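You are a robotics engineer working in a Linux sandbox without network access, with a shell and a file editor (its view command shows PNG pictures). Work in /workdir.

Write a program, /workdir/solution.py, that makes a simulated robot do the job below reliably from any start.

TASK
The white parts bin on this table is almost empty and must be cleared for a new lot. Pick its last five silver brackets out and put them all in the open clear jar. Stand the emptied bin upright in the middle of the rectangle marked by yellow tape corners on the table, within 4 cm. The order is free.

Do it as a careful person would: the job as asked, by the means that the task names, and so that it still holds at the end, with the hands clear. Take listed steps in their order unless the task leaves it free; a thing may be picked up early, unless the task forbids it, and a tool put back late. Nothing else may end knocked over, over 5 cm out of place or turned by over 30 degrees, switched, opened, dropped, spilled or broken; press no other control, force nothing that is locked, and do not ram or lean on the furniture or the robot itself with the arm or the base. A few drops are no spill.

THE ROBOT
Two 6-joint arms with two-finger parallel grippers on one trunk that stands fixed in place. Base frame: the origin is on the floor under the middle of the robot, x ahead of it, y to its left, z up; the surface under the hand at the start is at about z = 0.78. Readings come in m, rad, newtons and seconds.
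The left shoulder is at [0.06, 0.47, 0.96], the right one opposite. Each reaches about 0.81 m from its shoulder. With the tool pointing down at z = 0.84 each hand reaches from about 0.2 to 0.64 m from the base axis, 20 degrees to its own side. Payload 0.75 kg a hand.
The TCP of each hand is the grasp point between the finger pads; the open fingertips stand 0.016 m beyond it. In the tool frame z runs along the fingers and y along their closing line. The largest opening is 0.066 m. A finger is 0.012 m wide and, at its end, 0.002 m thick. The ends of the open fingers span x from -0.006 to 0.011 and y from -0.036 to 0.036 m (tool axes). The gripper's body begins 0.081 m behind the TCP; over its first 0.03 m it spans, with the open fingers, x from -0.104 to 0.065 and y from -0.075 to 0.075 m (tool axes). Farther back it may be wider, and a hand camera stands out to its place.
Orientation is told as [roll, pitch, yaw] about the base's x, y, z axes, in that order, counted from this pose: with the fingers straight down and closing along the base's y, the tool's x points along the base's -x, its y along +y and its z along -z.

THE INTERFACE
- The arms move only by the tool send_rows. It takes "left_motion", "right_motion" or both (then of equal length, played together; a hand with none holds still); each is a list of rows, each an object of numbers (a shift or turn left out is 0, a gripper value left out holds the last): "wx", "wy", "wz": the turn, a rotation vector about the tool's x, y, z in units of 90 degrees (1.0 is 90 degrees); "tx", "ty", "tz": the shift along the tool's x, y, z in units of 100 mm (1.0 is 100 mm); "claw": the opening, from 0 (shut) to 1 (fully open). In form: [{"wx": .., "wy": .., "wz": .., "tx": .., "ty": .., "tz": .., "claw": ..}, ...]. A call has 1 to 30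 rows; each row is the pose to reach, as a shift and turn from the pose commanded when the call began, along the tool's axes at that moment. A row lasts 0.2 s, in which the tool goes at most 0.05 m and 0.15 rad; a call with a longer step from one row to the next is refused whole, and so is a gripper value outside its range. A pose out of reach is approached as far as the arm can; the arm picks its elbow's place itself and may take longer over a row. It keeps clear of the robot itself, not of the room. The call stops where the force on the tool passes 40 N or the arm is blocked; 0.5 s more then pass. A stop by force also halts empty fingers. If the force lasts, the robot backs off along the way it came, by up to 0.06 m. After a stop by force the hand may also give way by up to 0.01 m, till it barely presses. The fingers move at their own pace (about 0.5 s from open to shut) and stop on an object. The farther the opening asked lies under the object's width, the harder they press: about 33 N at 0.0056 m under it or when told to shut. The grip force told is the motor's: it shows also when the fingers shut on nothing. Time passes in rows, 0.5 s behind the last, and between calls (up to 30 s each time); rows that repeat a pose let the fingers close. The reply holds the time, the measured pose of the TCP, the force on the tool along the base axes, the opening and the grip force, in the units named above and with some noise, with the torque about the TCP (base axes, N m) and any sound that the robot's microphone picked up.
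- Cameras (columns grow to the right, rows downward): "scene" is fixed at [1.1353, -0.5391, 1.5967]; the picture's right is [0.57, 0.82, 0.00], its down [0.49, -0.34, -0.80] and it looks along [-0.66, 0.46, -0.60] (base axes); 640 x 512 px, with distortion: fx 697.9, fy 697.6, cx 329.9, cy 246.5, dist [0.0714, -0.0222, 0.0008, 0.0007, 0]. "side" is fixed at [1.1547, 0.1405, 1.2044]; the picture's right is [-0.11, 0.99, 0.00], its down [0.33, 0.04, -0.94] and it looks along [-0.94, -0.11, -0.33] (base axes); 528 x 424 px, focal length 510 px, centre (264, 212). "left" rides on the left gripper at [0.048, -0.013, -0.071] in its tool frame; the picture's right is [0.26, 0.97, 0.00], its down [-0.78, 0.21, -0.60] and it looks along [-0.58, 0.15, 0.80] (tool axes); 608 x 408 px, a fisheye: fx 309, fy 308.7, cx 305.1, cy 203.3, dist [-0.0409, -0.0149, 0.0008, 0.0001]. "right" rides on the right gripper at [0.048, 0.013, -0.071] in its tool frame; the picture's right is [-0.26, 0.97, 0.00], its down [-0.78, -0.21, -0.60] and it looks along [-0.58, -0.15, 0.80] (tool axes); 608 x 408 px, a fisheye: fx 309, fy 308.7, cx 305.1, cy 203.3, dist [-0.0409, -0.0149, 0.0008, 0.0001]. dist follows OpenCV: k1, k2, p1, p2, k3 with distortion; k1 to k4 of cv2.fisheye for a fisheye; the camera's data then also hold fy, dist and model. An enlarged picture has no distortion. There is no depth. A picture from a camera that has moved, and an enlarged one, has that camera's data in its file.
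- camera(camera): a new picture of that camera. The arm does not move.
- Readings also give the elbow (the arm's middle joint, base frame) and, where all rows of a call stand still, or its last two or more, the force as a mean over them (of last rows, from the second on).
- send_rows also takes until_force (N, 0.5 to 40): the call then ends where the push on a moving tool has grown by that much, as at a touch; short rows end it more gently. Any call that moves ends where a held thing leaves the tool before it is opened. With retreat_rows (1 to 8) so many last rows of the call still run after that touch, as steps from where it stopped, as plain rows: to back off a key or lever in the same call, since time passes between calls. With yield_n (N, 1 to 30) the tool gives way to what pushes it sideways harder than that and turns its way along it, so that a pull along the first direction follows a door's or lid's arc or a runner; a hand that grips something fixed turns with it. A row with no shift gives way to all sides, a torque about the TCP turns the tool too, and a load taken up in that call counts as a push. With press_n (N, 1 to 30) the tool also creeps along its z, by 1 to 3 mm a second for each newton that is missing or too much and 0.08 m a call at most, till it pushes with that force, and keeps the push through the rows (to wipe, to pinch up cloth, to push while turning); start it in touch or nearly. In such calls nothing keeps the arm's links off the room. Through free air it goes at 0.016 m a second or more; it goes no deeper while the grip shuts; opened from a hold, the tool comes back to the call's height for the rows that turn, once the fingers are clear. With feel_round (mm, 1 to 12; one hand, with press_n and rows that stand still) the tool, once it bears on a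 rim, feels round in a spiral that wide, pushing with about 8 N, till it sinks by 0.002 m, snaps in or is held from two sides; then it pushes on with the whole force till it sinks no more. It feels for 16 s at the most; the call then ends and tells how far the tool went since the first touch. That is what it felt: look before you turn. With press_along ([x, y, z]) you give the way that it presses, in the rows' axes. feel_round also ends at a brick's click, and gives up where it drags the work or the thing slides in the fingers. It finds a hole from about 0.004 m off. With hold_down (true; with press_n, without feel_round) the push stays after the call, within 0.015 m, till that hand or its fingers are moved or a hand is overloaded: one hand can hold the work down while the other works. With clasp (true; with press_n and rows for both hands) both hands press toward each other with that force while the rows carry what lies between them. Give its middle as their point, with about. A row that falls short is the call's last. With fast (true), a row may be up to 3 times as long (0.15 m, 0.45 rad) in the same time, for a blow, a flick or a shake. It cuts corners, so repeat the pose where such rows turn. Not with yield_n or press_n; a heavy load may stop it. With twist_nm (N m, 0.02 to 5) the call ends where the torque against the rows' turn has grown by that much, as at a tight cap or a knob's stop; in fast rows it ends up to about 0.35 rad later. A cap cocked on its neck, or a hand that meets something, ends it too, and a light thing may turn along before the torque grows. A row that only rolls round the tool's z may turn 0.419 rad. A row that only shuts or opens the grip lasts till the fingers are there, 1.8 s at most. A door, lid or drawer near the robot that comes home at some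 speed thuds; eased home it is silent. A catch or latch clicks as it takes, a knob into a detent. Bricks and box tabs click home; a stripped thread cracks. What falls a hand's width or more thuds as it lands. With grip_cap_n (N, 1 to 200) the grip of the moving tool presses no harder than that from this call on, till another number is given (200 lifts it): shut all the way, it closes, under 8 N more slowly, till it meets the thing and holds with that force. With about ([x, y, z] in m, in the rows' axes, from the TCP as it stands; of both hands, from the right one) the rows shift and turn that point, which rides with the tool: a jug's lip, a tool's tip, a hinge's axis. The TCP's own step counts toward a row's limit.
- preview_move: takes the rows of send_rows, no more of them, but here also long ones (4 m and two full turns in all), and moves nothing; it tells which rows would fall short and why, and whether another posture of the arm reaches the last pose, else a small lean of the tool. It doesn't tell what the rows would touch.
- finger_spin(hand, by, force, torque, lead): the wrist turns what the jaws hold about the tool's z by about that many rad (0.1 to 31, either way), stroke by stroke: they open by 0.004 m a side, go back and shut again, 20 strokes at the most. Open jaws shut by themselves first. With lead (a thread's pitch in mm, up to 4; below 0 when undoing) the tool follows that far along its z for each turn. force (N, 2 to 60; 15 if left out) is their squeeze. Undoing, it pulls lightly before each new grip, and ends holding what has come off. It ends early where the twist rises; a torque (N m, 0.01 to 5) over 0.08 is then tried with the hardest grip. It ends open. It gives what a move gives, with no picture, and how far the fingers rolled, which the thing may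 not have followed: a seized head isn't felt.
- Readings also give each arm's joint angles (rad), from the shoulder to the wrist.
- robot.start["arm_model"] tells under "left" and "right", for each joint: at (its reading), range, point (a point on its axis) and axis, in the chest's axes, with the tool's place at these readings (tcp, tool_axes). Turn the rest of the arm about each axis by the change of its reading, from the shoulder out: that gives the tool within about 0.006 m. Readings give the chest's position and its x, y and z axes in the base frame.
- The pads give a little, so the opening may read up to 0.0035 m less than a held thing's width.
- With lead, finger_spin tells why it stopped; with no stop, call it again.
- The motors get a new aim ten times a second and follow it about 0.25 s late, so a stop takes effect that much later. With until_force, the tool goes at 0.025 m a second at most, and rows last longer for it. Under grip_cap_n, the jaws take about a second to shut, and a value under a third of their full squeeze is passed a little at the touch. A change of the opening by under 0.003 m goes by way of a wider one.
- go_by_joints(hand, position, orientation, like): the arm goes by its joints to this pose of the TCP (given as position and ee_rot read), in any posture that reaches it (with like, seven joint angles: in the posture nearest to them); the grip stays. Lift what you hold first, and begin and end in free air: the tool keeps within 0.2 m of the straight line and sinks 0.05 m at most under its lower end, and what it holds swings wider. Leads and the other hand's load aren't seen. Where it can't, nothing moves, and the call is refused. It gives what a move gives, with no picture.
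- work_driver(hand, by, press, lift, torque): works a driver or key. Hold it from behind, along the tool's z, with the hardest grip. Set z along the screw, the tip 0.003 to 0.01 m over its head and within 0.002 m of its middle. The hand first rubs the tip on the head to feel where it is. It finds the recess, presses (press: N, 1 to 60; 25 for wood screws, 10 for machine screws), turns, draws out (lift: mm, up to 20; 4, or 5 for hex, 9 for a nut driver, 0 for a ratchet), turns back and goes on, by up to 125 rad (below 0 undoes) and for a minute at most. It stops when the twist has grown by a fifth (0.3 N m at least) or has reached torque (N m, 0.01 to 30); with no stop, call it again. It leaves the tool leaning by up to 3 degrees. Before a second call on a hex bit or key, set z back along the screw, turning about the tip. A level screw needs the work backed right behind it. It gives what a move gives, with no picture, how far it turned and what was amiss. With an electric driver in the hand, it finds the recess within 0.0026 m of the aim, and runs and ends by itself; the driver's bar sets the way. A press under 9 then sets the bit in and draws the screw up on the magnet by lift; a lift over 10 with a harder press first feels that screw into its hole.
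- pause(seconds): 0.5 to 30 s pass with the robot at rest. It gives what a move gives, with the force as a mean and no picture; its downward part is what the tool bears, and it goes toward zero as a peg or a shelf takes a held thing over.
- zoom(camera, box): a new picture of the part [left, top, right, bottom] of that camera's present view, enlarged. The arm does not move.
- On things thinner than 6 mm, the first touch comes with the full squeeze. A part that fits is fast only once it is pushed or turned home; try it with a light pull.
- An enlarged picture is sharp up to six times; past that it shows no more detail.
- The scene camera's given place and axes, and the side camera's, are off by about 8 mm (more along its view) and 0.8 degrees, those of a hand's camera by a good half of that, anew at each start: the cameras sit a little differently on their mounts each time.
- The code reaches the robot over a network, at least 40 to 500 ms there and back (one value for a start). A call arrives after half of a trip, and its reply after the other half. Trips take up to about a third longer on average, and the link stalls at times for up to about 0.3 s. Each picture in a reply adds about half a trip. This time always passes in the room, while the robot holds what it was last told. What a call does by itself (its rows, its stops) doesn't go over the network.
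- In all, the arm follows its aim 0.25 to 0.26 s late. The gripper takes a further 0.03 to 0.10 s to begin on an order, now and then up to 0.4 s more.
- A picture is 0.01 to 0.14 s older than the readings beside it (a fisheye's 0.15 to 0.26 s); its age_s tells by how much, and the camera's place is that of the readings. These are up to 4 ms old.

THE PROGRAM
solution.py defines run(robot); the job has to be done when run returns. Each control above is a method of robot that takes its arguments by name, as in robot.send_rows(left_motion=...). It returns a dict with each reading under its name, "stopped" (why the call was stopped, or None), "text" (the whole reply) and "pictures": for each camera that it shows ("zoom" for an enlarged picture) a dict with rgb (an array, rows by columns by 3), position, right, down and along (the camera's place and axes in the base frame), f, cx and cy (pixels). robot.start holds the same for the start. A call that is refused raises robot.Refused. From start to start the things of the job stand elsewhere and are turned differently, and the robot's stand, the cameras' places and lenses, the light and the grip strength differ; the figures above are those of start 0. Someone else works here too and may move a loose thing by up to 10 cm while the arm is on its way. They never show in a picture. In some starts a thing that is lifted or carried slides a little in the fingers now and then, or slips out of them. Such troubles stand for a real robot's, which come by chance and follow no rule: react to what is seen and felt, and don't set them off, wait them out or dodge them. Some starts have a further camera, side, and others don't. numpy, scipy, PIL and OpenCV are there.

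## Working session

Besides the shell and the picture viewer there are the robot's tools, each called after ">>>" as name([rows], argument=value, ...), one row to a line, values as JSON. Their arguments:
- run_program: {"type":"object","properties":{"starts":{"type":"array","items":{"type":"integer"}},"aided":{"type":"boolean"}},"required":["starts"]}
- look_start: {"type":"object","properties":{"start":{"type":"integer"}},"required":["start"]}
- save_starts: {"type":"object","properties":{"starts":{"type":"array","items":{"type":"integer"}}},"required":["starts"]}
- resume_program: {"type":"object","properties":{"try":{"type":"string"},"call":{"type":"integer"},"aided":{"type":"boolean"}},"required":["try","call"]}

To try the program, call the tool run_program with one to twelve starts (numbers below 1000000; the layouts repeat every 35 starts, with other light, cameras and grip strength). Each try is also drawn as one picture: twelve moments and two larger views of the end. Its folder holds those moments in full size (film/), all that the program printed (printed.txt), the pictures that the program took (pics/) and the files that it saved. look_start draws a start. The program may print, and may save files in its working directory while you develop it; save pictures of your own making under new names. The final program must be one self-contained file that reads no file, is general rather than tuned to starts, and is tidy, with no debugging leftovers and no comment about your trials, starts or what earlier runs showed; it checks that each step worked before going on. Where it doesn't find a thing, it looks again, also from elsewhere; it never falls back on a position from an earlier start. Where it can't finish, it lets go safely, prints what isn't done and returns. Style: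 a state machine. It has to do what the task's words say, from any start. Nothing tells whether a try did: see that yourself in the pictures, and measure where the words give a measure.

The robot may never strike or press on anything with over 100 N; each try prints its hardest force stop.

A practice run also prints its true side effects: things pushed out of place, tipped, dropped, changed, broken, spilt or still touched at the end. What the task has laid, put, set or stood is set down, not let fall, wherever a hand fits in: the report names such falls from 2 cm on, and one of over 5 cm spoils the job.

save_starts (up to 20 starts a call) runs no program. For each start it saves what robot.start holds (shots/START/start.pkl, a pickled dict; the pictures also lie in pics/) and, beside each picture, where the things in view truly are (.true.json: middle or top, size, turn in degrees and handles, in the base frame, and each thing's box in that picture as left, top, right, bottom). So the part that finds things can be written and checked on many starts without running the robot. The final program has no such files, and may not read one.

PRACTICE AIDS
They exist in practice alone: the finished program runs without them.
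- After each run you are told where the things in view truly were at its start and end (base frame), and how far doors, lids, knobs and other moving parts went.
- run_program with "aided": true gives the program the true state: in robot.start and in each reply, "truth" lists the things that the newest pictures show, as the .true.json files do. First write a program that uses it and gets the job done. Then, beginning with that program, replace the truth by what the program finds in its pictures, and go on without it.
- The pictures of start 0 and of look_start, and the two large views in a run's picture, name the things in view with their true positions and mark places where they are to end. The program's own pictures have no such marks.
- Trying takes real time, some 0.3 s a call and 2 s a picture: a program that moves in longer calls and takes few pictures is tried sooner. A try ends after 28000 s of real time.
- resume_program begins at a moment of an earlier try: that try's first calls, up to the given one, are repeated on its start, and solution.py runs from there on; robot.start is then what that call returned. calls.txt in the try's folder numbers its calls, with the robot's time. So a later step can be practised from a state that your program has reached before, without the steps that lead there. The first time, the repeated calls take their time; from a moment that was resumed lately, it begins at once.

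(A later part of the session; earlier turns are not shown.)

>>> run_program(starts=[4,5,8,9,16], aided=true)

```text
start 4: the program ran to its end; ended at 149 s after 117 calls; force stops 0; side effects: none; picture: runs/021_start4/film.png
truly, at the start (base frame, m): steel bracket middle [0.398, 0.1, 0.824], turned 0.0 degrees; sample jar middle [0.406, -0.03, 0.821], turned -80.0 degrees; steel bracket middle [0.398, 0.127, 0.824], turned 0.0 degrees; steel bracket middle [0.398, 0.073, 0.824], turned 0.0 degrees; steel bracket middle [0.442, 0.118, 0.824], turned 0.0 degrees; steel bracket middle [0.442, 0.082, 0.824], turned 0.0 degrees; white parts bin middle [0.42, 0.1, 0.813], turned -90.0 degrees; yellow tape marks top [0.578, 0.02, 0.78], turned -90.0 degrees; jar lid middle [0.4, -0.15, 0.787], turned -90.0 degrees; rusty bracket middle [0.65, 0.315, 0.784], turned -127.0 degrees; pocket tray middle [0.582, 0.48, 0.784], turned -90.0 degrees
truly, at the end (base frame, m): steel bracket middle [0.414, -0.03, 0.793], turned 141.0 degrees; sample jar middle [0.404, -0.032, 0.821], turned -80.0 degrees; steel bracket middle [0.411, -0.047, 0.788], turned -67.0 degrees; steel bracket middle [0.405, -0.04, 0.79], turned 29.0 degrees; steel bracket middle [0.404, -0.037, 0.799], turned 30.0 degrees; steel bracket middle [0.419, -0.016, 0.789], turned -42.0 degrees; white parts bin middle [0.416, 0.1, 0.813], turned -91.0 degrees; yellow tape marks top [0.578, 0.02, 0.78], turned -90.0 degrees; jar lid middle [0.4, -0.15, 0.787], turned -90.0 degrees
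  MOVED 21 pick tcp [0.398 0.121 0.928] bracket [0.398, 0.103, 0.824] 12/0 d3
  MOVED 39 pick tcp [0.398 0.064 0.838] bracket [0.395, 0.104, 0.824] 11/0 d3; bracket [0.439, 0.118, 0.824] -1/0 d3; bracket [0.438, 0.082, 0.824] 0/0 d4; bin [0.415, 0.1, 0.813] -91/0 d5
  MOVED 61 pick tcp [0.428 0.067 0.84 ] bracket [0.446, 0.088, 0.826] 47/10 d10
  MOVED 62 pick tcp [0.425 0.07  0.925] bracket [0.441, 0.092, 0.912] 47/7 d86
visits next_chore:2 prepare:1 survey:1 choose_bracket:6 approach:5 pick:5 carry:5 release:5 finish:1
Not done: the bin was not seen to stand between the tape marks.

start 5: the program ran to its end; ended at 194 s after 132 calls; force stops 0; side effects: none; picture: runs/021_start5/film.png
truly, at the start (base frame, m): steel bracket middle [0.398, 0.1, 0.824], turned 0.0 degrees; sample jar middle [0.405, -0.031, 0.821], turned 67.0 degrees; steel bracket middle [0.398, 0.127, 0.824], turned 0.0 degrees; steel bracket middle [0.398, 0.073, 0.824], turned 0.0 degrees; steel bracket middle [0.442, 0.118, 0.824], turned 0.0 degrees; steel bracket middle [0.442, 0.082, 0.824], turned 0.0 degrees; white parts bin middle [0.42, 0.1, 0.813], turned -90.0 degrees; yellow tape marks top [0.578, 0.02, 0.78], turned -90.0 degrees; jar lid middle [0.4, -0.15, 0.787], turned -90.0 degrees
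truly, at the end (base frame, m): steel bracket middle [0.411, -0.036, 0.789], turned 154.0 degrees; sample jar middle [0.405, -0.034, 0.821], turned 64.0 degrees; steel bracket middle [0.396, -0.06, 0.791], turned -8.0 degrees; steel bracket middle [0.392, -0.043, 0.788], turned 148.0 degrees; steel bracket middle [0.397, -0.021, 0.79], turned -57.0 degrees; steel bracket middle [0.404, -0.039, 0.797], turned 41.0 degrees; white parts bin middle [0.426, 0.095, 0.813], turned -89.0 degrees; yellow tape marks top [0.578, 0.02, 0.78], turned -90.0 degrees; jar lid middle [0.4, -0.15, 0.787], turned -90.0 degrees
truly, parts that move: lamp button slides from 0 (shut) to 2 (open) mm: -0 at the start, -0 to -0 on the way, -0 at the end
  MOVED 62 pick tcp [0.406 0.084 0.837] bin [0.422, 0.097, 0.813] -89/0 d4
  MOVED 106 note_miss tcp [0.441 0.082 0.856] bracket [0.445, 0.081, 0.824] -2/0 d8
  !! 106 note_miss tcp [0.441 0.082 0.856] ['stopped in row 3 (left hand): the held thing left the tool; the commanded pose is now the measured one']
visits next_chore:2 prepare:1 survey:1 choose_bracket:7 approach:6 pick:6 carry:5 release:5 note_miss:1 finish:1
Not done: the bin was not seen to stand between the tape marks.

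start 8: the program ran to its end; ended at 191 s after 120 calls; force stops 0; side effects: none; picture: runs/021_start8/film.png
truly, at the start (base frame, m): steel bracket middle [0.398, 0.05, 0.824], turned 0.0 degrees; sample jar middle [0.395, -0.099, 0.821], turned -84.0 degrees; steel bracket middle [0.398, 0.077, 0.824], turned 0.0 degrees; steel bracket middle [0.398, 0.023, 0.824], turned 0.0 degrees; steel bracket middle [0.442, 0.068, 0.824], turned 0.0 degrees; steel bracket middle [0.442, 0.032, 0.824], turned 0.0 degrees; white parts bin middle [0.42, 0.05, 0.813], turned -90.0 degrees; yellow tape marks top [0.578, -0.03, 0.78], turned -90.0 degrees; jar lid middle [0.4, -0.2, 0.787], turned -90.0 degrees
truly, at the end (base frame, m): steel bracket middle [0.402, -0.115, 0.789], turned -23.0 degrees; sample jar middle [0.394, -0.1, 0.821], turned -84.0 degrees; steel bracket middle [0.38, -0.098, 0.789], turned 115.0 degrees; steel bracket middle [0.394, -0.115, 0.793], turned -99.0 degrees; steel bracket middle [0.408, -0.094, 0.789], turned 156.0 degrees; steel bracket middle [0.383, -0.082, 0.791], turned 31.0 degrees; white parts bin middle [0.418, 0.05, 0.813], turned -91.0 degrees; yellow tape marks top [0.578, -0.03, 0.78], turned -90.0 degrees; jar lid middle [0.4, -0.2, 0.787], turned -90.0 degrees
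truly, parts that move: lamp button slides from 0 (shut) to 2 (open) mm: -0 at the start, -0 to -0 on the way, -0 at the end
visits next_chore:2 prepare:1 survey:1 choose_bracket:6 approach:5 pick:5 carry:5 release:5 finish:1
Not done: the bin was not seen to stand between the tape marks.

start 9: the program ran to its end; ended at 151 s after 118 calls; force stops 0; side effects: none; picture: runs/021_start9/film.png
truly, at the start (base frame, m): steel bracket middle [0.398, 0.05, 0.824], turned 0.0 degrees; sample jar middle [0.401, -0.095, 0.821], turned 134.0 degrees; steel bracket middle [0.398, 0.077, 0.824], turned 0.0 degrees; steel bracket middle [0.398, 0.023, 0.824], turned 0.0 degrees; steel bracket middle [0.442, 0.068, 0.824], turned 0.0 degrees; steel bracket middle [0.442, 0.032, 0.824], turned 0.0 degrees; white parts bin middle [0.42, 0.05, 0.813], turned -90.0 degrees; yellow tape marks top [0.578, -0.03, 0.78], turned -90.0 degrees; jar lid middle [0.4, -0.2, 0.787], turned -90.0 degrees; rusty bracket middle [0.65, 0.265, 0.784], turned -127.0 degrees; pocket tray middle [0.582, 0.43, 0.784], turned -90.0 degrees; black bracket middle [0.705, 0.315, 0.784], turned -65.0 degrees
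truly, at the end (base frame, m): steel bracket middle [0.416, -0.096, 0.788], turned -136.0 degrees; sample jar middle [0.401, -0.098, 0.821], turned 131.0 degrees; steel bracket middle [0.391, -0.095, 0.789], turned 36.0 degrees; steel bracket middle [0.414, -0.106, 0.791], turned 131.0 degrees; steel bracket middle [0.399, -0.093, 0.8], turned 113.0 degrees; white parts bin middle [0.409, 0.051, 0.813], turned -90.0 degrees; yellow tape marks top [0.578, -0.03, 0.78], turned -90.0 degrees; jar lid middle [0.4, -0.2, 0.787], turned -90.0 degrees
truly, parts that move: lamp button slides from 0 (shut) to 2 (open) mm: -0 at the start, -0 to -0 on the way, -0 at the end
  MOVED 21 pick tcp [0.402 0.073 0.837] bracket [0.395, 0.05, 0.824] 1/0 d3; bracket [0.395, 0.024, 0.824] 1/0 d3; bracket [0.438, 0.069, 0.824] 1/0 d4; bracket [0.439, 0.033, 0.824] 0/0 d3; bin [0.415, 0.051, 0.813] -89/0 d5
  MOVED 62 pick tcp [0.394 0.025 0.838] bracket [0.433, 0.068, 0.824] 0/0 d4; bracket [0.433, 0.033, 0.824] 0/0 d5; bin [0.409, 0.051, 0.813] -90/0 d5
  MOVED 69 release tcp [ 0.397 -0.102  0.875] jar [0.399, -0.101, 0.821] 132/0 d4
  MOVED 72 release tcp [ 0.397 -0.102  0.869] jar [0.401, -0.098, 0.821] 131/0 d4
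visits next_chore:2 prepare:1 survey:1 choose_bracket:6 approach:5 pick:5 carry:5 release:5 finish:1
Not done: the bin was not seen to stand between the tape marks.

start 16: the program ran to its end; ended at 221 s after 151 calls; force stops 0; side effects: none; picture: runs/021_start16/film.png
truly, at the start (base frame, m): steel bracket middle [0.408, 0.067, 0.824], turned -2.0 degrees; sample jar middle [0.406, -0.08, 0.821], turned 109.0 degrees; steel bracket middle [0.409, 0.094, 0.824], turned -2.0 degrees; steel bracket middle [0.407, 0.04, 0.824], turned -2.0 degrees; steel bracket middle [0.453, 0.083, 0.824], turned -2.0 degrees; steel bracket middle [0.451, 0.047, 0.824], turned -2.0 degrees; white parts bin middle [0.43, 0.066, 0.813], turned -92.0 degrees; yellow tape marks top [0.578, -0.03, 0.78], turned -90.0 degrees; jar lid middle [0.4, -0.2, 0.787], turned -90.0 degrees; rusty bracket middle [0.65, 0.265, 0.784], turned -127.0 degrees
truly, at the end (base frame, m): steel bracket middle [0.416, -0.077, 0.791], turned -82.0 degrees; sample jar middle [0.4, -0.081, 0.821], turned 112.0 degrees; steel bracket middle [0.407, -0.094, 0.789], turned -66.0 degrees; steel bracket middle [0.39, -0.07, 0.789], turned 132.0 degrees; steel bracket middle [0.4, -0.086, 0.793], turned 134.0 degrees; steel bracket middle [0.427, -0.081, 0.791], turned -101.0 degrees; white parts bin middle [0.415, 0.08, 0.813], turned -96.0 degrees; yellow tape marks top [0.578, -0.03, 0.78], turned -90.0 degrees; jar lid middle [0.4, -0.2, 0.787], turned -90.0 degrees
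  MOVED 21 pick tcp [0.408 0.086 0.838] bracket [0.404, 0.041, 0.824] -2/0 d3; bracket [0.449, 0.085, 0.824] -3/0 d4; bracket [0.448, 0.048, 0.824] -3/0 d3; bin [0.425, 0.068, 0.813] -92/0 d5
  MOVED 22 pick tcp [0.402 0.094 0.927] bracket [0.403, 0.072, 0.824] -31/0 d7; bracket [0.4, 0.047, 0.824] -3/0 d7; bracket [0.446, 0.09, 0.824] -4/0 d6; bracket [0.444, 0.054, 0.824] -3/0 d7; bin [0.421, 0.074, 0.813] -93/0 d7
  MOVED 45 pick tcp [0.407 0.073 0.839] bracket [0.399, 0.049, 0.824] -11/0 d3
  MOVED 46 pick tcp [0.407 0.071 0.84 ] bracket [0.444, 0.093, 0.824] -4/0 d4; bracket [0.443, 0.057, 0.824] -4/0 d3; bin [0.42, 0.077, 0.813] -93/0 d3
  MOVED 59 pick tcp [0.389 0.057 0.925] bracket [0.414, 0.071, 0.824] 84/0 d6; bracket [0.441, 0.095, 0.824] -7/0 d4; bracket [0.437, 0.059, 0.824] -7/0 d7; bin [0.415, 0.08, 0.813] -96/0 d6
  MOVED 81 pick tcp [0.43  0.096 0.927] bracket [0.414, 0.077, 0.825] 71/24 d6
  MOVED 92 release tcp [ 0.401 -0.08   0.873] jar [0.403, -0.081, 0.821] 110/0 d3
  MOVED 127 pick tcp [0.41  0.076 0.927] bracket [0.411, 0.087, 0.904] 139/89 d77
  MOVED 128 choose_bracket tcp [0.389 0.088 0.942] bracket [0.407, 0.074, 0.824] -2/0 d81
  MOVED 146 release tcp [ 0.396 -0.08   0.874] jar [0.4, -0.081, 0.821] 112/0 d3
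visits next_chore:2 prepare:1 survey:1 choose_bracket:8 approach:7 pick:7 carry:5 release:5 note_miss:1 note_loss:1 finish:1
Not done: the bin was not seen to stand between the tape marks.
```

```bash
cd /workdir && ls && cat build.sh && wc -l src/*.py && cat src/core.py
```

```text
__pycache__
build.sh
fitfinger.py
fitfinger2.py
fitshape.py
geo.py
hook_data.py
hook_full.py
hook_slant.py
hook_slip.py
lib.py
lib0.py
mont.py
mounts.pkl
pics
probe1.py
probe2.py
probe3.py
probe4.py
probe5.py
probe6.py
probe7.py
probe8.py
runs
shots
solution.py
src
src_v1
src_v2
start0
t1.py
t10.py
t11.py
t12.py
t13.py
t2.py
t3.py
t4.py
t5.py
t6.py
t7.py
t8.py
t9.py
tab.py
v
cd /workdir && cat src/core.py src/see.py src/arm.py src/job.py src/dev.py $1 > solution.py && python3 -m py_compile solution.py
  176 src/arm.py
   59 src/arm0.py
  311 src/core.py
  170 src/core0.py
   60 src/dev.py
  468 src/job.py
  191 src/see.py
 1435 total
"""Empties the parts bin into the jar and moves the bin onto the tape marks.

The joint readings are some millimetres and degrees off, so every target is measured with a hand
camera against the fingertips. Things are found by matching models of their outlines. The bin's
tapered walls squeeze out of a pinch, so it is slid along the table with two fingertips.
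"""
import collections
import copy
import itertools

import cv2
import numpy as np
from scipy.ndimage import map_coordinates
from scipy.spatial.transform import Rotation

# The workplace and the things of the job, in metres.
TABLE_Z = 0.78
WORK_MIDDLE, WORK_REACH = np.array([0.45, 0.0, TABLE_Z]), 0.27
BRACKET_COUNT = 5
BRACKET_HALF = np.array([0.017, 0.007, 0.0045])
BIN_HALF = np.array([0.060, 0.0635])
BIN_MOUTH_HALF = np.array([0.0545, 0.0582])
BIN_FLOOR_HALF = np.array([0.0417, 0.0455])
BIN_HEIGHT, BIN_FLOOR = 0.066, 0.040
JAR_RADIUS, JAR_MOUTH, JAR_HEIGHT = 0.038, 0.027, 0.083
RING_RADIUS, RING_Z = 0.0305, 0.069
TAPE_HALF = np.array([0.056, 0.095])

# The robot. TIP is the point between the fingertips, from the TCP; WRIST is counted from TIP.
FULL_OPENING = 0.066
TIP = np.array([0.0028, 0.0, 0.016])
WRIST = np.array([-0.0028, 0.0, -0.216])
TOOL_DOWN = np.diag([-1.0, 1.0, -1.0])
UP = np.array([0.0, 0.0, 1.0])
UPPER_ARM, FOREARM = 0.306, 0.297
TRAVEL_Z = TABLE_Z + 0.145

# Fixtures stand right behind the tape marks. So the bin is aimed BIN_SHORT before their middle,
# and it starts across them BIN_LANE before it.
BIN_SHORT, BIN_LANE, BIN_NEAR, BIN_ALLOWED = 0.010, 0.026, 0.024, 0.04

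# The scores from which a match with a bracket is worth a closer look, and from which it is believed.
BRACKET_MAYBE, BRACKET_SURE = 0.26, 0.33

# A grasp goes across a bracket, aslant or from end to end: these angles, with what each one costs.
GRASP_SLANTS = {0.0: 0.0, 0.4: 0.2, -0.4: 0.2, np.pi / 2: 0.35, 0.8: 0.5, -0.8: 0.5}
MOST_MISSES = 4


# Geometry

def turn(vector):
    return Rotation.from_rotvec(vector).as_matrix()


def turn_between(a, b):
    return Rotation.from_matrix(b @ a.T).as_rotvec()


def unit(v):
    return v / (np.linalg.norm(v, axis=-1, keepdims=True) + 1e-12)


def wrapped(angle, period=2 * np.pi):
    return (angle + period / 2) % period - period / 2


def apart(a, b):
    """The level distance between points."""
    return np.linalg.norm((np.asarray(a) - b)[..., :2], axis=-1)


class Pose:
    """A position p and axes R. Calling it takes points from its own frame to the outer one."""

    def __init__(self, position, axes=np.eye(3)):
        self.p, self.R = np.array(position, float), np.array(axes, float)

    def __call__(self, points):
        return np.asarray(points) @ self.R.T + self.p

    def __matmul__(self, other):
        return Pose(self(other.p), self.R @ other.R)

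    def __add__(self, shift):
        return Pose(self.p + shift, self.R)

    def inverse(self):
        return Pose(-self.R.T @ self.p, self.R.T)

    def nudged(self, step):
        return Pose(self.p + step[:3], turn(step[3:]) @ self.R)

    def at_height(self, z):
        return Pose([self.p[0], self.p[1], z], self.R)

    @property
    def yaw(self):
        return np.arctan2(self.R[1, 0], self.R[0, 0])


def turned_about(point, axes):
    return Pose(point - axes @ point, axes)


class Outline:
    """Points on a thing's edges, the way each edge runs, and the way to its brighter side."""

    def __init__(self, *parts):
        self.points, self.along, self.across = (np.vstack(column) for column in zip(*parts))


def line(start, end, across, count):
    start, end = np.array(start, float), np.array(end, float)
    return np.linspace(start, end, count), np.tile(unit(end - start), (count, 1)), np.tile(across, (count, 1))


def circle(middle, radius, count):
    angles = np.arange(count) * 2 * np.pi / count
    outward = np.c_[np.cos(angles), np.sin(angles), np.zeros(count)]
    return middle + radius * outward, np.cross(UP, outward), outward


def rectangle(half, z, count):
    (a, b), k = half, 0.92
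    return ([line((s * a, -k * b, z), (s * a, k * b, z), (s, 0, 0), count) for s in (-1, 1)]
            + [line((-k * a, s * b, z), (k * a, s * b, z), (0, s, 0), count) for s in (-1, 1)])


# Pictures

def sample(image, pixels, outside=np.nan):
    return map_coordinates(image, [pixels[..., 1], pixels[..., 0]], order=1, cval=outside)


class View:
    """A picture with its camera. clear marks the pixels that the robot's own hand doesn't hide."""

    def __init__(self, picture):
        self.lens, self.rgb = picture, picture["rgb"].astype(np.float32)
        axes = np.array([picture["right"], picture["down"], picture["along"]]).T
        self.pose = Pose(picture["position"], Rotation.from_matrix(axes).as_matrix())
        self.shading = np.log(cv2.GaussianBlur(self.rgb.mean(2), (0, 0), 0.8) + 25)
        self.clear = np.ones(self.shading.shape, np.float32)
        self.hand = None

    def project(self, points):
        local = (np.asarray(points) - self.pose.p) @ self.pose.R
        x, y, z = local[..., 0], local[..., 1], local[..., 2]
        lens = self.lens
        if lens.get("model") == "fisheye":
            r = np.hypot(x, y) + 1e-12
            angle = np.minimum(np.arctan2(r, z), 1.5)
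            scale = angle * np.polyval([*lens["dist"][::-1], 1], angle ** 2) / r
            a, b = x * scale, y * scale
        else:
            a, b = x / np.maximum(z, 1e-3), y / np.maximum(z, 1e-3)
            if "dist" in lens:
                k1, k2, p1, p2, k3 = lens["dist"]
                r2 = np.minimum(a * a + b * b, 1.5)
                scale = np.polyval([k3, k2, k1, 1], r2)
                a, b = (a * scale + 2 * p1 * a * b + p2 * (r2 + 2 * a * a),
                        b * scale + p1 * (r2 + 2 * b * b) + 2 * p2 * a * b)
        return np.stack([lens["cx"] + lens["f"] * a, lens["cy"] + lens.get("fy", lens["f"]) * b], -1)

    def shows(self, points):
        return sample(self.clear, self.project(points), 0.0) > 0.99

    def pixel_size(self, point):
        return np.linalg.norm(point - self.pose.p) / self.lens["f"]

    def moved(self, change):
        other = copy.copy(self)
        other.pose = change @ self.pose
        other.hand = self.hand and change @ self.hand
        return other

    def without(self, points):
        """The view with the hull of these points hidden."""
        other = copy.copy(self)
        other.clear = self.clear.copy()
        cv2.fillConvexPoly(other.clear, cv2.convexHull(self.project(points).round().astype(np.int32)), 0.0)
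        return other

    def tint(self, weights, width):
        """How much more of a colour the streaks under width pixels have than their surroundings."""
        rgb = cv2.GaussianBlur(self.rgb, (0, 0), 0.7)
        colour = rgb @ np.float32(weights) / (rgb.mean(2) + 40)
        size = int(width) | 1
        return cv2.morphologyEx(colour, cv2.MORPH_TOPHAT, cv2.getStructuringElement(cv2.MORPH_ELLIPSE, (size, size)))


class Search:
    """Slides shapes over a square of the table and scores them on the picture as seen from above.

    response turns the picture, mapped onto a level plane, into the field that the shapes sum up.
    """

    def __init__(self, view, image, response, middle, reach, size, cell):
        self.view, self.response, self.middle, self.cell = view, response, middle, cell
        self.image = cv2.GaussianBlur(image, (0, 0), max(0.3, 0.4 * cell / view.pixel_size(middle)))
        self.steps, self.margin = int(reach / cell), int(size / cell) + 2
        self.fields = {}
        self.best = np.full((2 * self.steps + 1,) * 2, -1.0, np.float32)
        self.winner = np.zeros(self.best.shape, int)
        self.shapes = []

    def field(self, level):
        if level not in self.fields:
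            n = self.steps + self.margin
            grid = np.mgrid[-n:n + 1, -n:n + 1, level:level + 1][..., 0].transpose(1, 2, 0)
            pixels = self.view.project(self.middle + grid * [self.cell, self.cell, 0.001]).astype(np.float32)
            patch = cv2.remap(self.image, pixels, None, cv2.INTER_LINEAR, borderMode=cv2.BORDER_REPLICATE)
            self.fields[level] = self.response(patch, cv2.remap(self.view.clear, pixels, None, cv2.INTER_LINEAR) > 0.99)
        return self.fields[level]

    def score(self, points, weights):
        """The mean of the field under these points, counted from the square's middle, at every place."""
        total, n = 0, len(self.best)
        for (i, j), level, weight in zip(np.rint(points[:, :2] / self.cell).astype(int) + self.margin,
                                         np.rint(points[:, 2] * 500).astype(int) * 2, weights.tolist()):
            total += weight * self.field(level)[i:i + n, j:j + n]
        return total.real / len(points)

    def add(self, pose, score):
        self.winner[score > self.best] = len(self.shapes)
        self.best = np.maximum(self.best, score)
        self.shapes.append(pose)

    def edge_score(self, pose, outline, visible, order):
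        """Order 1 asks for edges that are brighter on the outline's side, order 2 for any edges."""
        along, across = outline.along[visible] @ pose.R.T, outline.across[visible] @ pose.R.T
        sight = self.view.pose.p - self.middle
        along = along - along[:, 2:] * sight / sight[2]
        normals = along[:, 1] - 1j * along[:, 0]
        normals *= np.where(normals.real * across[:, 0] + normals.imag * across[:, 1] < 0, -1, 1)
        return self.score(pose(outline.points[visible]), np.conj(normals / (abs(normals) + 1e-9)) ** order)

    def peaks(self, count, spacing):
        best = self.best.copy()
        cells = np.indices(best.shape).transpose(1, 2, 0)
        for _ in range(count):
            top = np.unravel_index(best.argmax(), best.shape)
            shift = np.r_[(np.array(top) - self.steps) * self.cell, 0]
            yield float(best[top]), self.shapes[self.winner[top]] + self.middle + shift
            best[apart(cells, top) * self.cell < spacing] = -1


def edge_response(order, faint, blur):
    def response(patch, clear):
        gx, gy = np.gradient(patch)
        slope = np.hypot(gx, gy) + 1e-9
        field = ((gx + 1j * gy) / slope) ** order * clear * slope / (slope + faint)
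        return cv2.GaussianBlur(field.real, (0, 0), blur) + 1j * cv2.GaussianBlur(field.imag, (0, 0), blur)
    return response


def colour_response(full, slack):
    def response(patch, clear):
        field = cv2.dilate(np.clip(patch / full, 0, 1) * clear, np.ones((slack, slack), np.uint8))
        field = cv2.GaussianBlur(field, (0, 0), 1.0)
        return field - cv2.blur(field, (6 * slack + 1,) * 2)
    return response


def edge_normals(view, outline, pose):
    pixels = view.project(pose(outline.points))
    along = view.project(pose(outline.points + 1e-4 * outline.along)) - pixels
    across = view.project(pose(outline.points + 1e-4 * outline.across)) - pixels
    normals = unit(along[:, ::-1] * [-1, 1])
    return pixels, normals * np.sign((normals * across).sum(1))[:, None]


def fit_outline(view, image, outline, guess, spread, reaches, visible=None, ridge=False, least=0.03):
    """Pulls an outline onto the image's edges or ridges, looking so many pixels far in each round.

    spread is how far the guess may be off in its six freedoms. Gives the pose, which points lie on
    an edge, and which points the picture can show at all.
    """
    pose, spread = guess, np.array(spread, float)
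    for reach in reaches:
        pixels, normals = edge_normals(view, outline, pose)
        offsets = np.arange(-reach - 1, reach + 1.01, 0.25)
        probes = pixels[:, None] + offsets[:, None] * normals[:, None]
        profile = sample(image, probes)
        signal = np.nan_to_num(profile[:, 4:-4] if ridge else profile[:, 8:] - profile[:, :-8])
        signal *= sample(view.clear, probes[:, 4:-4], 0.0) > 0.99
        offsets = offsets[4:-4]
        best = (signal * (1 - 0.5 * (offsets / reach) ** 2)).argmax(1)
        near = np.abs(offsets - offsets[best][:, None]) <= (reach if ridge else 1.25)
        peak = (signal * near).max(1)
        mass = np.maximum(signal * near - (0.5 if ridge else 0.7) * peak[:, None], 0) + 1e-9
        targets = pixels + ((mass * offsets).sum(1) / mass.sum(1))[:, None] * normals
        seen = view.shows(pose(outline.points)) & (visible(pose) if visible else True)
        weights = seen * (peak > least) * np.clip(peak / (3 * least), 0, 1)

        def misses(at):
            return ((view.project(at(outline.points)) - targets) * normals).sum(1)

        for _ in range(4):
            miss = misses(pose)
            slope = np.array([misses(pose.nudged(1e-5 * e)) - miss for e in np.eye(6)]).T / 1e-5
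            w = weights / (1 + (miss / (0.25 * reach)) ** 2)
            drift = np.r_[pose.p - guess.p, turn_between(guess.R, pose.R)]
            pose = pose.nudged(-np.linalg.solve(slope.T @ (w[:, None] * slope) + np.diag(spread ** -2),
                                                slope.T @ (w * miss) + drift / spread ** 2))
    good = (weights > 0) & (np.abs(misses(pose)) < (2.0 if ridge else 1.2))
    if not ridge:
        along = normals[:, ::-1] * [-1, 1]
        good &= np.abs(sample(image, targets + along, 0.0) - sample(image, targets - along, 0.0)) < 0.35 * peak
    return pose, good, seen
```

```bash
cd /workdir && cat src/see.py
```

```text
# Finding the things

BIN_OUTLINE = Outline(*rectangle(BIN_FLOOR_HALF, BIN_FLOOR, 20), *rectangle(BIN_MOUTH_HALF, BIN_HEIGHT, 20))
RING_OUTLINE = Outline(circle(RING_Z * UP, RING_RADIUS, 72))


def headings(step, span):
    return [Pose(np.zeros(3), turn(yaw * UP)) for yaw in np.radians(np.arange(-span / 2, span / 2, step))]


def doubt(view):
    """How far a thing's pose in this view may be from a level pose on the table."""
    return [0.01, 0.01, 0.008, 0.04, 0.04, 0.1] if view.hand else [0.01, 0.01, 0.003, 0.008, 0.008, 0.1]


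def over_bin_wall(view, pose, points):
    """Which points, given in the bin's frame, the camera sees through the bin's mouth."""
    eye = pose.inverse()(view.pose.p)
    at_rim = points + (eye - points) * ((BIN_HEIGHT - points[:, 2:]) / (eye[2] - points[:, 2:]))
    return (points[:, 2] >= BIN_HEIGHT) | (np.abs(at_rim[:, :2]) < BIN_MOUTH_HALF - 0.0025).all(1)


def find_bin(view, middle, reach):
    """The bin's pose at the middle of its underside, or None."""
    search = Search(view, view.shading, edge_response(1, 0.03, 0.8), middle, reach, 0.08, 0.002)
    for pose in headings(6, 180):
        search.add(pose, search.edge_score(pose, BIN_OUTLINE, over_bin_wall(view, pose + middle, BIN_OUTLINE.points), 1))
    scale = max(1.0, 0.002 / view.pixel_size(middle))
    reaches = [max(2, k * scale) for k in (3.5, 2.5, 1.5)] + [3, 2]
    found, most = None, 0
    for (_, guess), quarter in itertools.product(search.peaks(4, 0.012), (0, np.pi / 2)):
        pose, good, seen = fit_outline(view, view.shading, BIN_OUTLINE, guess.nudged(np.r_[0, 0, 0, quarter * UP]),
                                       doubt(view), reaches, lambda at: over_bin_wall(view, at, BIN_OUTLINE.points))
        merit = good.sum() - 0.5 * (seen & ~good).sum()
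        level = pose.R[2, 2] > 0.98 and abs(pose.p[2] - middle[2]) < 0.03
        if merit > most and level and good.sum() > 0.68 * seen.sum():
            found, most = pose, merit
            DBG['bin'] = (good.sum(), seen.sum(), good.reshape(8, -1).sum(1), merit, pose)
    return found if most > 50 else None


def find_jar(view, middle, reach):
    """The jar's pose at the middle of its underside, found by the blue ring on its neck, or None."""
    size = view.pixel_size(middle + RING_Z * UP)
    blue = view.tint([-0.75, -0.25, 1], 0.012 / size)
    search = Search(view, blue, colour_response(0.2, 3), middle, reach, RING_RADIUS, 0.002)
    search.add(Pose(np.zeros(3)), search.score(RING_OUTLINE.points, np.ones(len(RING_OUTLINE.points))))
    reaches = [max(3, k / size) for k in (0.008, 0.005, 0.004, 0.003)]
    found, most = None, 0
    for _, guess in search.peaks(4, 0.012):
        pose, good, seen = fit_outline(view, blue, RING_OUTLINE, guess, doubt(view), reaches, ridge=True, least=0.06)
        merit = good.sum() - 0.5 * (seen & ~good).sum()
        if merit > most and pose.R[2, 2] > 0.98 and abs(pose(RING_Z * UP)[2] - RING_Z - middle[2]) < 0.025:
            found, most = Pose(pose(RING_Z * UP) - RING_Z * UP), merit
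            DBG['jar'] = (good.sum(), seen.sum())
    return found if most > 20 else None


def find_tape(view, middle, reach):
    """The middle of the rectangle that the yellow corners mark, or None. Its x runs along the short sides."""
    x, y = TAPE_HALF - 0.0033
    corner = np.r_[np.linspace((x, y, 0), (x - 0.013, y, 0), 5), np.linspace((x, y - 0.003, 0), (x, y - 0.021, 0), 7)]
    points = np.vstack([corner * (a, b, 1) for a in (-1, 1) for b in (-1, 1)])
    yellow = view.tint([0.4, 0.6, -1], 0.022 / view.pixel_size(middle))
    search = Search(view, yellow, colour_response(0.15, 3), middle, reach, 0.11, 0.002)
    for pose in headings(2, 180):
        search.add(pose, search.score(pose(points), np.ones(len(points))))
    _, pose = next(search.peaks(1, 0.0))
    cells = np.rint((pose(points) - middle)[:, :2] / search.cell).astype(int) + search.steps + search.margin
    corners = search.field(0)[cells[:, 0], cells[:, 1]].reshape(4, -1).mean(1)
    DBG['tape'] = corners
    return pose if (corners > 0.25).sum() >= 3 else None


def finger_outline(opening):
    parts = []
    for s in (-1, 1):
        y = opening / 2
        parts += [line((-0.0034, s * y, 0), (0.0033, s * y, 0), (0, -s, 1), 6),
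                  line((0.0053, s * (y + 0.003), -0.002), (0.0115, s * (y + 0.0152), -0.032), (1, -0.3 * s, 0.3), 12),
                  line((-0.0056, s * (y + 0.0002), -0.002), (-0.0208, s * (y + 0.0043), -0.045), (-0.3, -s, 0), 12)]
    return Outline(*parts)


def finger_sections(opening):
    """Corner points of cuts through both fingers, from the tips to the hand: fingers by cuts by corners."""
    cuts = [(0.0, -0.0049, 0.0048, 0.0, 0.0022), (-0.042, -0.0198, 0.0137, 0.003, 0.0195),
            (-0.056, -0.025, 0.029, 0.004, 0.022), (-0.076, -0.025, 0.029, 0.004, 0.022)]
    corners = np.array([[[(x, side * (opening / 2 + y), z) for x in (x0, x1) for y in (y0, y1)]
                         for z, x0, x1, y0, y1 in cuts] for side in (-1, 1)])
    return np.concatenate([np.linspace(corners[:, i], corners[:, i + 1], n, endpoint=i == 2, axis=1)
                           for i, n in enumerate((14, 3, 3))], axis=1)


def find_fingers(view, opening):
    """Where the fingertips truly are in a hand camera's view, or None."""
    outline = finger_outline(opening)
    _, normals = edge_normals(view, outline, view.hand)
    shifts = np.mgrid[-15:16:1.5, -15:16:1.5, -18:19:2].reshape(3, -1).T * 0.001
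    pixels = view.project(view.hand(outline.points + shifts[:, None]))
    image = cv2.GaussianBlur(view.shading, (0, 0), 2)
    rise = np.nan_to_num(sample(image, pixels + 4 * normals) - sample(image, pixels - 4 * normals))
    guess = view.hand @ Pose(shifts[np.clip(rise, -1, 0.7).mean(1).argmax()])
    pose, good, _ = fit_outline(view, view.shading, outline, guess, [0.004] * 3 + [0.006] * 3, (6, 4, 3, 2))
    DBG['fingers'] = good.mean()
    return pose if good.mean() > 0.65 else None


def hide_fingers(view, opening):
    hidden = np.zeros(view.clear.shape, np.uint8)
    for finger in view.project(view.hand(finger_sections(opening))).round().astype(np.int32):
        for a, b in zip(finger, finger[1:]):
            cv2.fillConvexPoly(hidden, cv2.convexHull(np.r_[a, b]), 1)
    rows, columns = np.indices(hidden.shape)
    hidden[np.hypot(columns - view.lens["cx"], rows - view.lens["cy"]) > 0.98 * view.lens["f"]] = 1
    view.clear = 1 - cv2.dilate(hidden, np.ones((7, 7), np.uint8)).astype(np.float32)


# A bracket is a Z of three plates; each is given by its lowest and highest corner.
BRACKET_PLATES = np.array([[(-17, -7, -4.5), (1, 7, -2.5)], [(-1, -7, -4.5), (1, 7, 4.5)],
                           [(-1, -7, 2.5), (17, 7, 4.5)]]) * 0.001


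def bracket_outlines(on_side):
    """A bracket's edges, and the lines that prolong the long ones. Parts have equally many points."""
    if on_side:
        sides = [(s, y, s * z) for s in (-1, 1) for z in (2.5, 4.5) for y in (-7, 7)]
        parts = [line((s * 15, y, z), (s * 2, y, z), UP, 8) for s, y, z in sides]
        parts += [line((x, -5, z), (x, 5, z), UP, 8) for x, z in ((-17, -3.5), (-1, 4.5), (1, -4.5), (17, 3.5))]
        parts += [line((x, y, -2.5), (x, y, 2.5), UP, 4) for x in (-1, 1) for y in (-7, 7)]
    else:
        plates = ((-1, -2.5), (1, 4.5))
        sides = [(s, y, z) for s, z in plates for y in (-7, 7)]
        parts = [line((s * 14, y, z), (s * 3, y, z), UP, 8) for s, y, z in sides]
        parts += [line((s * 17, -4.5, z), (s * 17, 4.5, z), UP, 8) for s, z in plates]
        parts += [circle((s * 10, 0, z), 2.4, 8) for s, z in plates]
        parts += [line((0, -6, 4.5), (0, 6, 4.5), UP, 8)]
    outlines = Outline(*parts), Outline(*(line((s * 20, y, z), (s * 27, y, z), UP, 3) for s, y, z in sides))
    for outline in outlines:
        outline.points = outline.points * 0.001
    return outlines


BRACKET_RESTS = [(Pose(0.0045 * UP, turn([0, tilt, 0])), *bracket_outlines(False)) for tilt in (0, 0.41)]
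BRACKET_RESTS += [(Pose(0.007 * UP, turn([roll, 0, 0])), *bracket_outlines(True)) for roll in (np.pi / 2, -np.pi / 2)]


def unhidden_by_plates(points, eye):
    """Which points of a bracket its own plates leave in sight."""
    way = unit(eye - points) + 1e-9
    ends = (BRACKET_PLATES[:, :, None] + np.array([1e-4, -1e-4])[:, None, None] - points) / way
    enters, leaves = ends.min(1).max(2), ends.max(1).min(2)
    return ~((leaves > enters) & (leaves > 0.001)).any(0)


def box_corners(half):
    return np.array(list(itertools.product((-1, 1), repeat=3))) * half


def bare_table(view, bin_pose, jar_pose):
    """The view without the bin, the jar and anything as blue as the jar's lid."""
    view = view.without(bin_pose(box_corners([*(BIN_HALF + 0.003), BIN_HEIGHT / 2]) + BIN_HEIGHT / 2 * UP))
    view = view.without(jar_pose(np.vstack([circle(z * UP, JAR_RADIUS, 16)[0] for z in (0, RING_Z)])))
    blue = (view.rgb[..., 2] - view.rgb[..., 0]) / (view.rgb.mean(2) + 40) > 0.4
    view.clear *= 1 - cv2.dilate(blue.astype(np.uint8), np.ones((11, 11), np.uint8))
    return view


def find_brackets(view, middle, reach, most, least):
    """The poses of up to so many brackets on the level surface round middle, the clearest first.

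    Both halves of a bracket have to show, and edges that run on past its ends count against it.
    """
    found = []
    while len(found) < most:
        search = Search(view, view.shading, edge_response(2, 0.04, 0.7), middle, reach, 0.029, 0.0007)
        for (rest, outline, beyond), heading in itertools.product(BRACKET_RESTS, headings(7.5, 360)):
            pose = heading @ rest
            visible = unhidden_by_plates(outline.points, pose.inverse()(view.pose.p - middle))
            a, b = (search.edge_score(pose, outline, visible & (s * outline.points[:, 0] > -0.0005), 2) for s in (-1, 1))
            runs_on = np.maximum(search.edge_score(pose, beyond, slice(None), 2), 0)
            search.add(pose, (a + b) / 2 - 0.3 * np.abs(a - b) - runs_on)
        score, pose = next(search.peaks(1, 0.0))
        DBG.setdefault('brackets', []).append((score, pose))
        if score < least:
            break
        found.append(pose)
        view = view.without(pose(box_corners(BRACKET_HALF + 0.0005)))
    return found
```

```bash
cd /workdir && cat src/arm.py
```

```text
# Moving

def leaning(heading, pitch, roll=0.0):
    """Tool axes that face the heading, with the fingertips tipped ahead by pitch and to the left by roll."""
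    return turn(heading * UP) @ turn([roll, 0, 0]) @ turn([0, -pitch, 0]) @ TOOL_DOWN


def hand_points(opening):
    """Points all over the fingers and the underside of the gripper, counted from the fingertips."""
    body = np.mgrid[-0.107:0.063:9j, -0.075:0.075:9j, -0.097:-0.096:1j].reshape(3, -1).T
    camera = np.mgrid[0.03:0.07:3j, -0.035:0.035:4j, -0.076:-0.075:1j].reshape(3, -1).T
    return np.vstack([finger_sections(opening).reshape(-1, 3), body, camera])


class Arm:
    """An arm with its camera. Its poses are those of the point between the fingertips.

    skew is the turn from the hand's axes as they are read to its true ones.
    """

    def __init__(self, robot, side):
        self.robot, self.side, self.reply = robot, side, robot.start
        self.shoulder = np.add(robot.start["chest position"], robot.start["arm_model"][side]["point"][1])
        self.outward = np.sign(self.shoulder[1])
        self.skew, self.shut = np.eye(3), False
        self.command = self.hand
        self.told_mount = self.hand.inverse() @ View(robot.start["pictures"][side]).pose
        self.mount, self.calibrated = self.told_mount, False

    @property
    def hand(self):
        axes = Rotation.from_euler("xyz", self.reply[self.side + "_ee_rot"]).as_matrix() @ TOOL_DOWN
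        return Pose(self.reply[self.side + "_position"] + axes @ TIP, self.skew @ axes)

    @property
    def opening(self):
        return self.reply[self.side + "_grip_width"]

    @property
    def holds(self):
        return self.shut and self.opening > 0.0015

    def bearing(self, point):
        return np.arctan2(point[1] - self.shoulder[1], point[0] - self.shoulder[0])

    def strain(self, pose):
        """How awkward a pose is: 0 for an easy one, infinite where the arm can't take it."""
        wrist = pose(WRIST) - self.shoulder
        stretch = np.linalg.norm(wrist)
        if not 0.25 < stretch < 0.585:
            return np.inf
        droop = np.arccos((stretch ** 2 + FOREARM ** 2 - UPPER_ARM ** 2) / (2 * stretch * FOREARM))
        forearm = turn(droop * unit(np.cross(UP, wrist))) @ unit(wrist)
        straight_wrist = forearm @ pose.R[:, 2] > np.cos(0.22)
        twisted = abs(wrapped(pose.yaw + np.pi - self.bearing(pose.p))) > 2.0
        if straight_wrist or twisted:
            return np.inf
        return np.arccos(np.clip(-pose.R[2, 2], -1, 1)) ** 2 + 150 * max(0.0, stretch - 0.54) ** 2

    def correct(self, axes):
        """Takes it that the hand is truly turned by this much more than was thought."""
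        self.skew = axes @ self.skew
        self.command = Pose(self.command.p, axes @ self.command.R)

    def rows(self, poses, opening):
        def tcp(pose):
            return Pose(pose.p, self.skew.T @ pose.R) @ Pose(-TIP)

        origin, rows = tcp(self.command).inverse(), []
        for pose in poses:
            local = origin @ tcp(pose)
            values = np.r_[local.p * 10, Rotation.from_matrix(local.R).as_rotvec() / (np.pi / 2)]
            rows.append(dict(zip(("tx", "ty", "tz", "wx", "wy", "wz"), values.tolist())))
            if opening is not None:
                rows[-1]["claw"] = min(1.0, float(opening / FULL_OPENING))
        return rows

    def move(self, *goals, opening=None, step=0.03, rest=0):
        """Commands straight lines through the goals, then rests. Tells whether nothing cut that short."""
        path, start = [], self.command
        for goal in goals:
            change = np.r_[goal.p - start.p, turn_between(start.R, goal.R)]
            count = int(np.ceil(max(np.linalg.norm(change[:3]) / step, np.linalg.norm(change[3:]) / 0.13)))
            path += [start.nudged(change * (i + 1) / count) for i in range(count)]
            start = goal
        path += [start] * rest
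        for first in range(0, len(path), 30):
            part = path[first:first + 30]
            try:
                self.reply = self.robot.send_rows(**{self.side + "_motion": self.rows(part, opening)})
            except self.robot.Refused:
                return False
            self.command = part[-1]
            if opening is not None:
                self.shut = opening == 0
            if self.reply["stopped"] or "out of reach" in self.reply["text"]:
                self.command = self.hand
                return False
        return True

    def grip(self, opening):
        self.move(opening=opening, rest=2)

    def settle(self, goal, tolerance, tries=3, step=0.012):
        """Goes the last way by the readings, as the soft joints trail the command."""
        for _ in range(tries):
            miss = goal.p - self.hand.p
            if np.linalg.norm(miss) < tolerance:
                break
            lead = self.command.p - self.hand.p - np.clip(0.15 * miss * UP, -0.004, 0)
            if not self.move(Pose(goal.p + np.clip(lead, -0.02, 0.03), goal.R), step=step):
                return False
        return True

    def descend(self, goal, tolerance, slack):
        """Settles down onto the goal. Tells whether nothing held the hand more than slack above it."""
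        return self.settle(goal, tolerance) and self.hand.p[2] < goal.p[2] + slack

    def rise(self, step=0.03):
        """Goes straight up till the fingertips are well above the jar."""
        for _ in range(3):
            if self.hand.p[2] > TRAVEL_Z - 0.025:
                return True
            if not self.move(self.command.at_height(max(TRAVEL_Z + 0.005, self.command.p[2] + 0.015)), step=step):
                return False
        return False

    def withdraw(self, aside):
        """Leaves a thing upward and aside. A hand that starts to rise sags toward its shoulder."""
        self.move(Pose(self.hand.p + aside + 0.035 * UP, self.command.R), step=0.02)
        return self.rise()

    def travel(self, goal, opening=None):
        """Goes over everything on the table to the goal and comes to rest there."""
        above = goal.at_height(max(goal.p[2], TRAVEL_Z))
        return self.rise() and self.move(above, goal, opening=opening, rest=2)

    def park(self):
        """Draws the hand back to its shoulder, out of the fixed cameras' sight of the table."""
        pose = Pose(self.shoulder + [0.17, -0.17 * self.outward, 0.08], TOOL_DOWN)
        if apart(self.command.p, pose.p) > 0.01:
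            self.travel(pose)

    def picture(self):
        view = View(self.robot.camera(camera=self.side)["pictures"][self.side])
        read = view.pose @ self.told_mount.inverse()
        view.hand = Pose(read.p, self.skew @ read.R)
        view.pose = view.hand @ self.mount
        return view

    def look(self):
        view = self.picture()
        hide_fingers(view, self.opening)
        return view

    def look_at(self, point, distance, swing=0.0):
        """A view with the point ahead of the open fingers, from the easiest pose, or None."""
        spot = self.mount.p + distance * unit(np.array([-0.31, -2 * self.mount.p[1], 1.0]))
        turns = [leaning(share * self.bearing(point) + swing, pitch)
                 for share in (0.3, 1) for pitch in np.arange(0, 0.8, 0.1)]
        poses = [Pose(point - axes @ spot, axes) for axes in turns]
        best = min((pose for pose in poses if pose.p[2] > TRAVEL_Z - 0.035), key=self.strain, default=None)
        return self.look() if best and self.strain(best) < np.inf and self.travel(best, FULL_OPENING) else None

    def calibrate(self):
        """Finds how the camera sits on the hand from the outline of the open fingers."""
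        for x, y in ((0.33, 0.22), (0.36, 0.3), (0.3, 0.12)):
            if self.calibrated:
                break
            self.travel(Pose([x, y * self.outward, TRAVEL_Z + 0.02], TOOL_DOWN), FULL_OPENING)
            view = self.picture()
            fingers = find_fingers(view, self.opening)
            if fingers:
                self.mount, self.calibrated = fingers.inverse() @ view.pose, True
```

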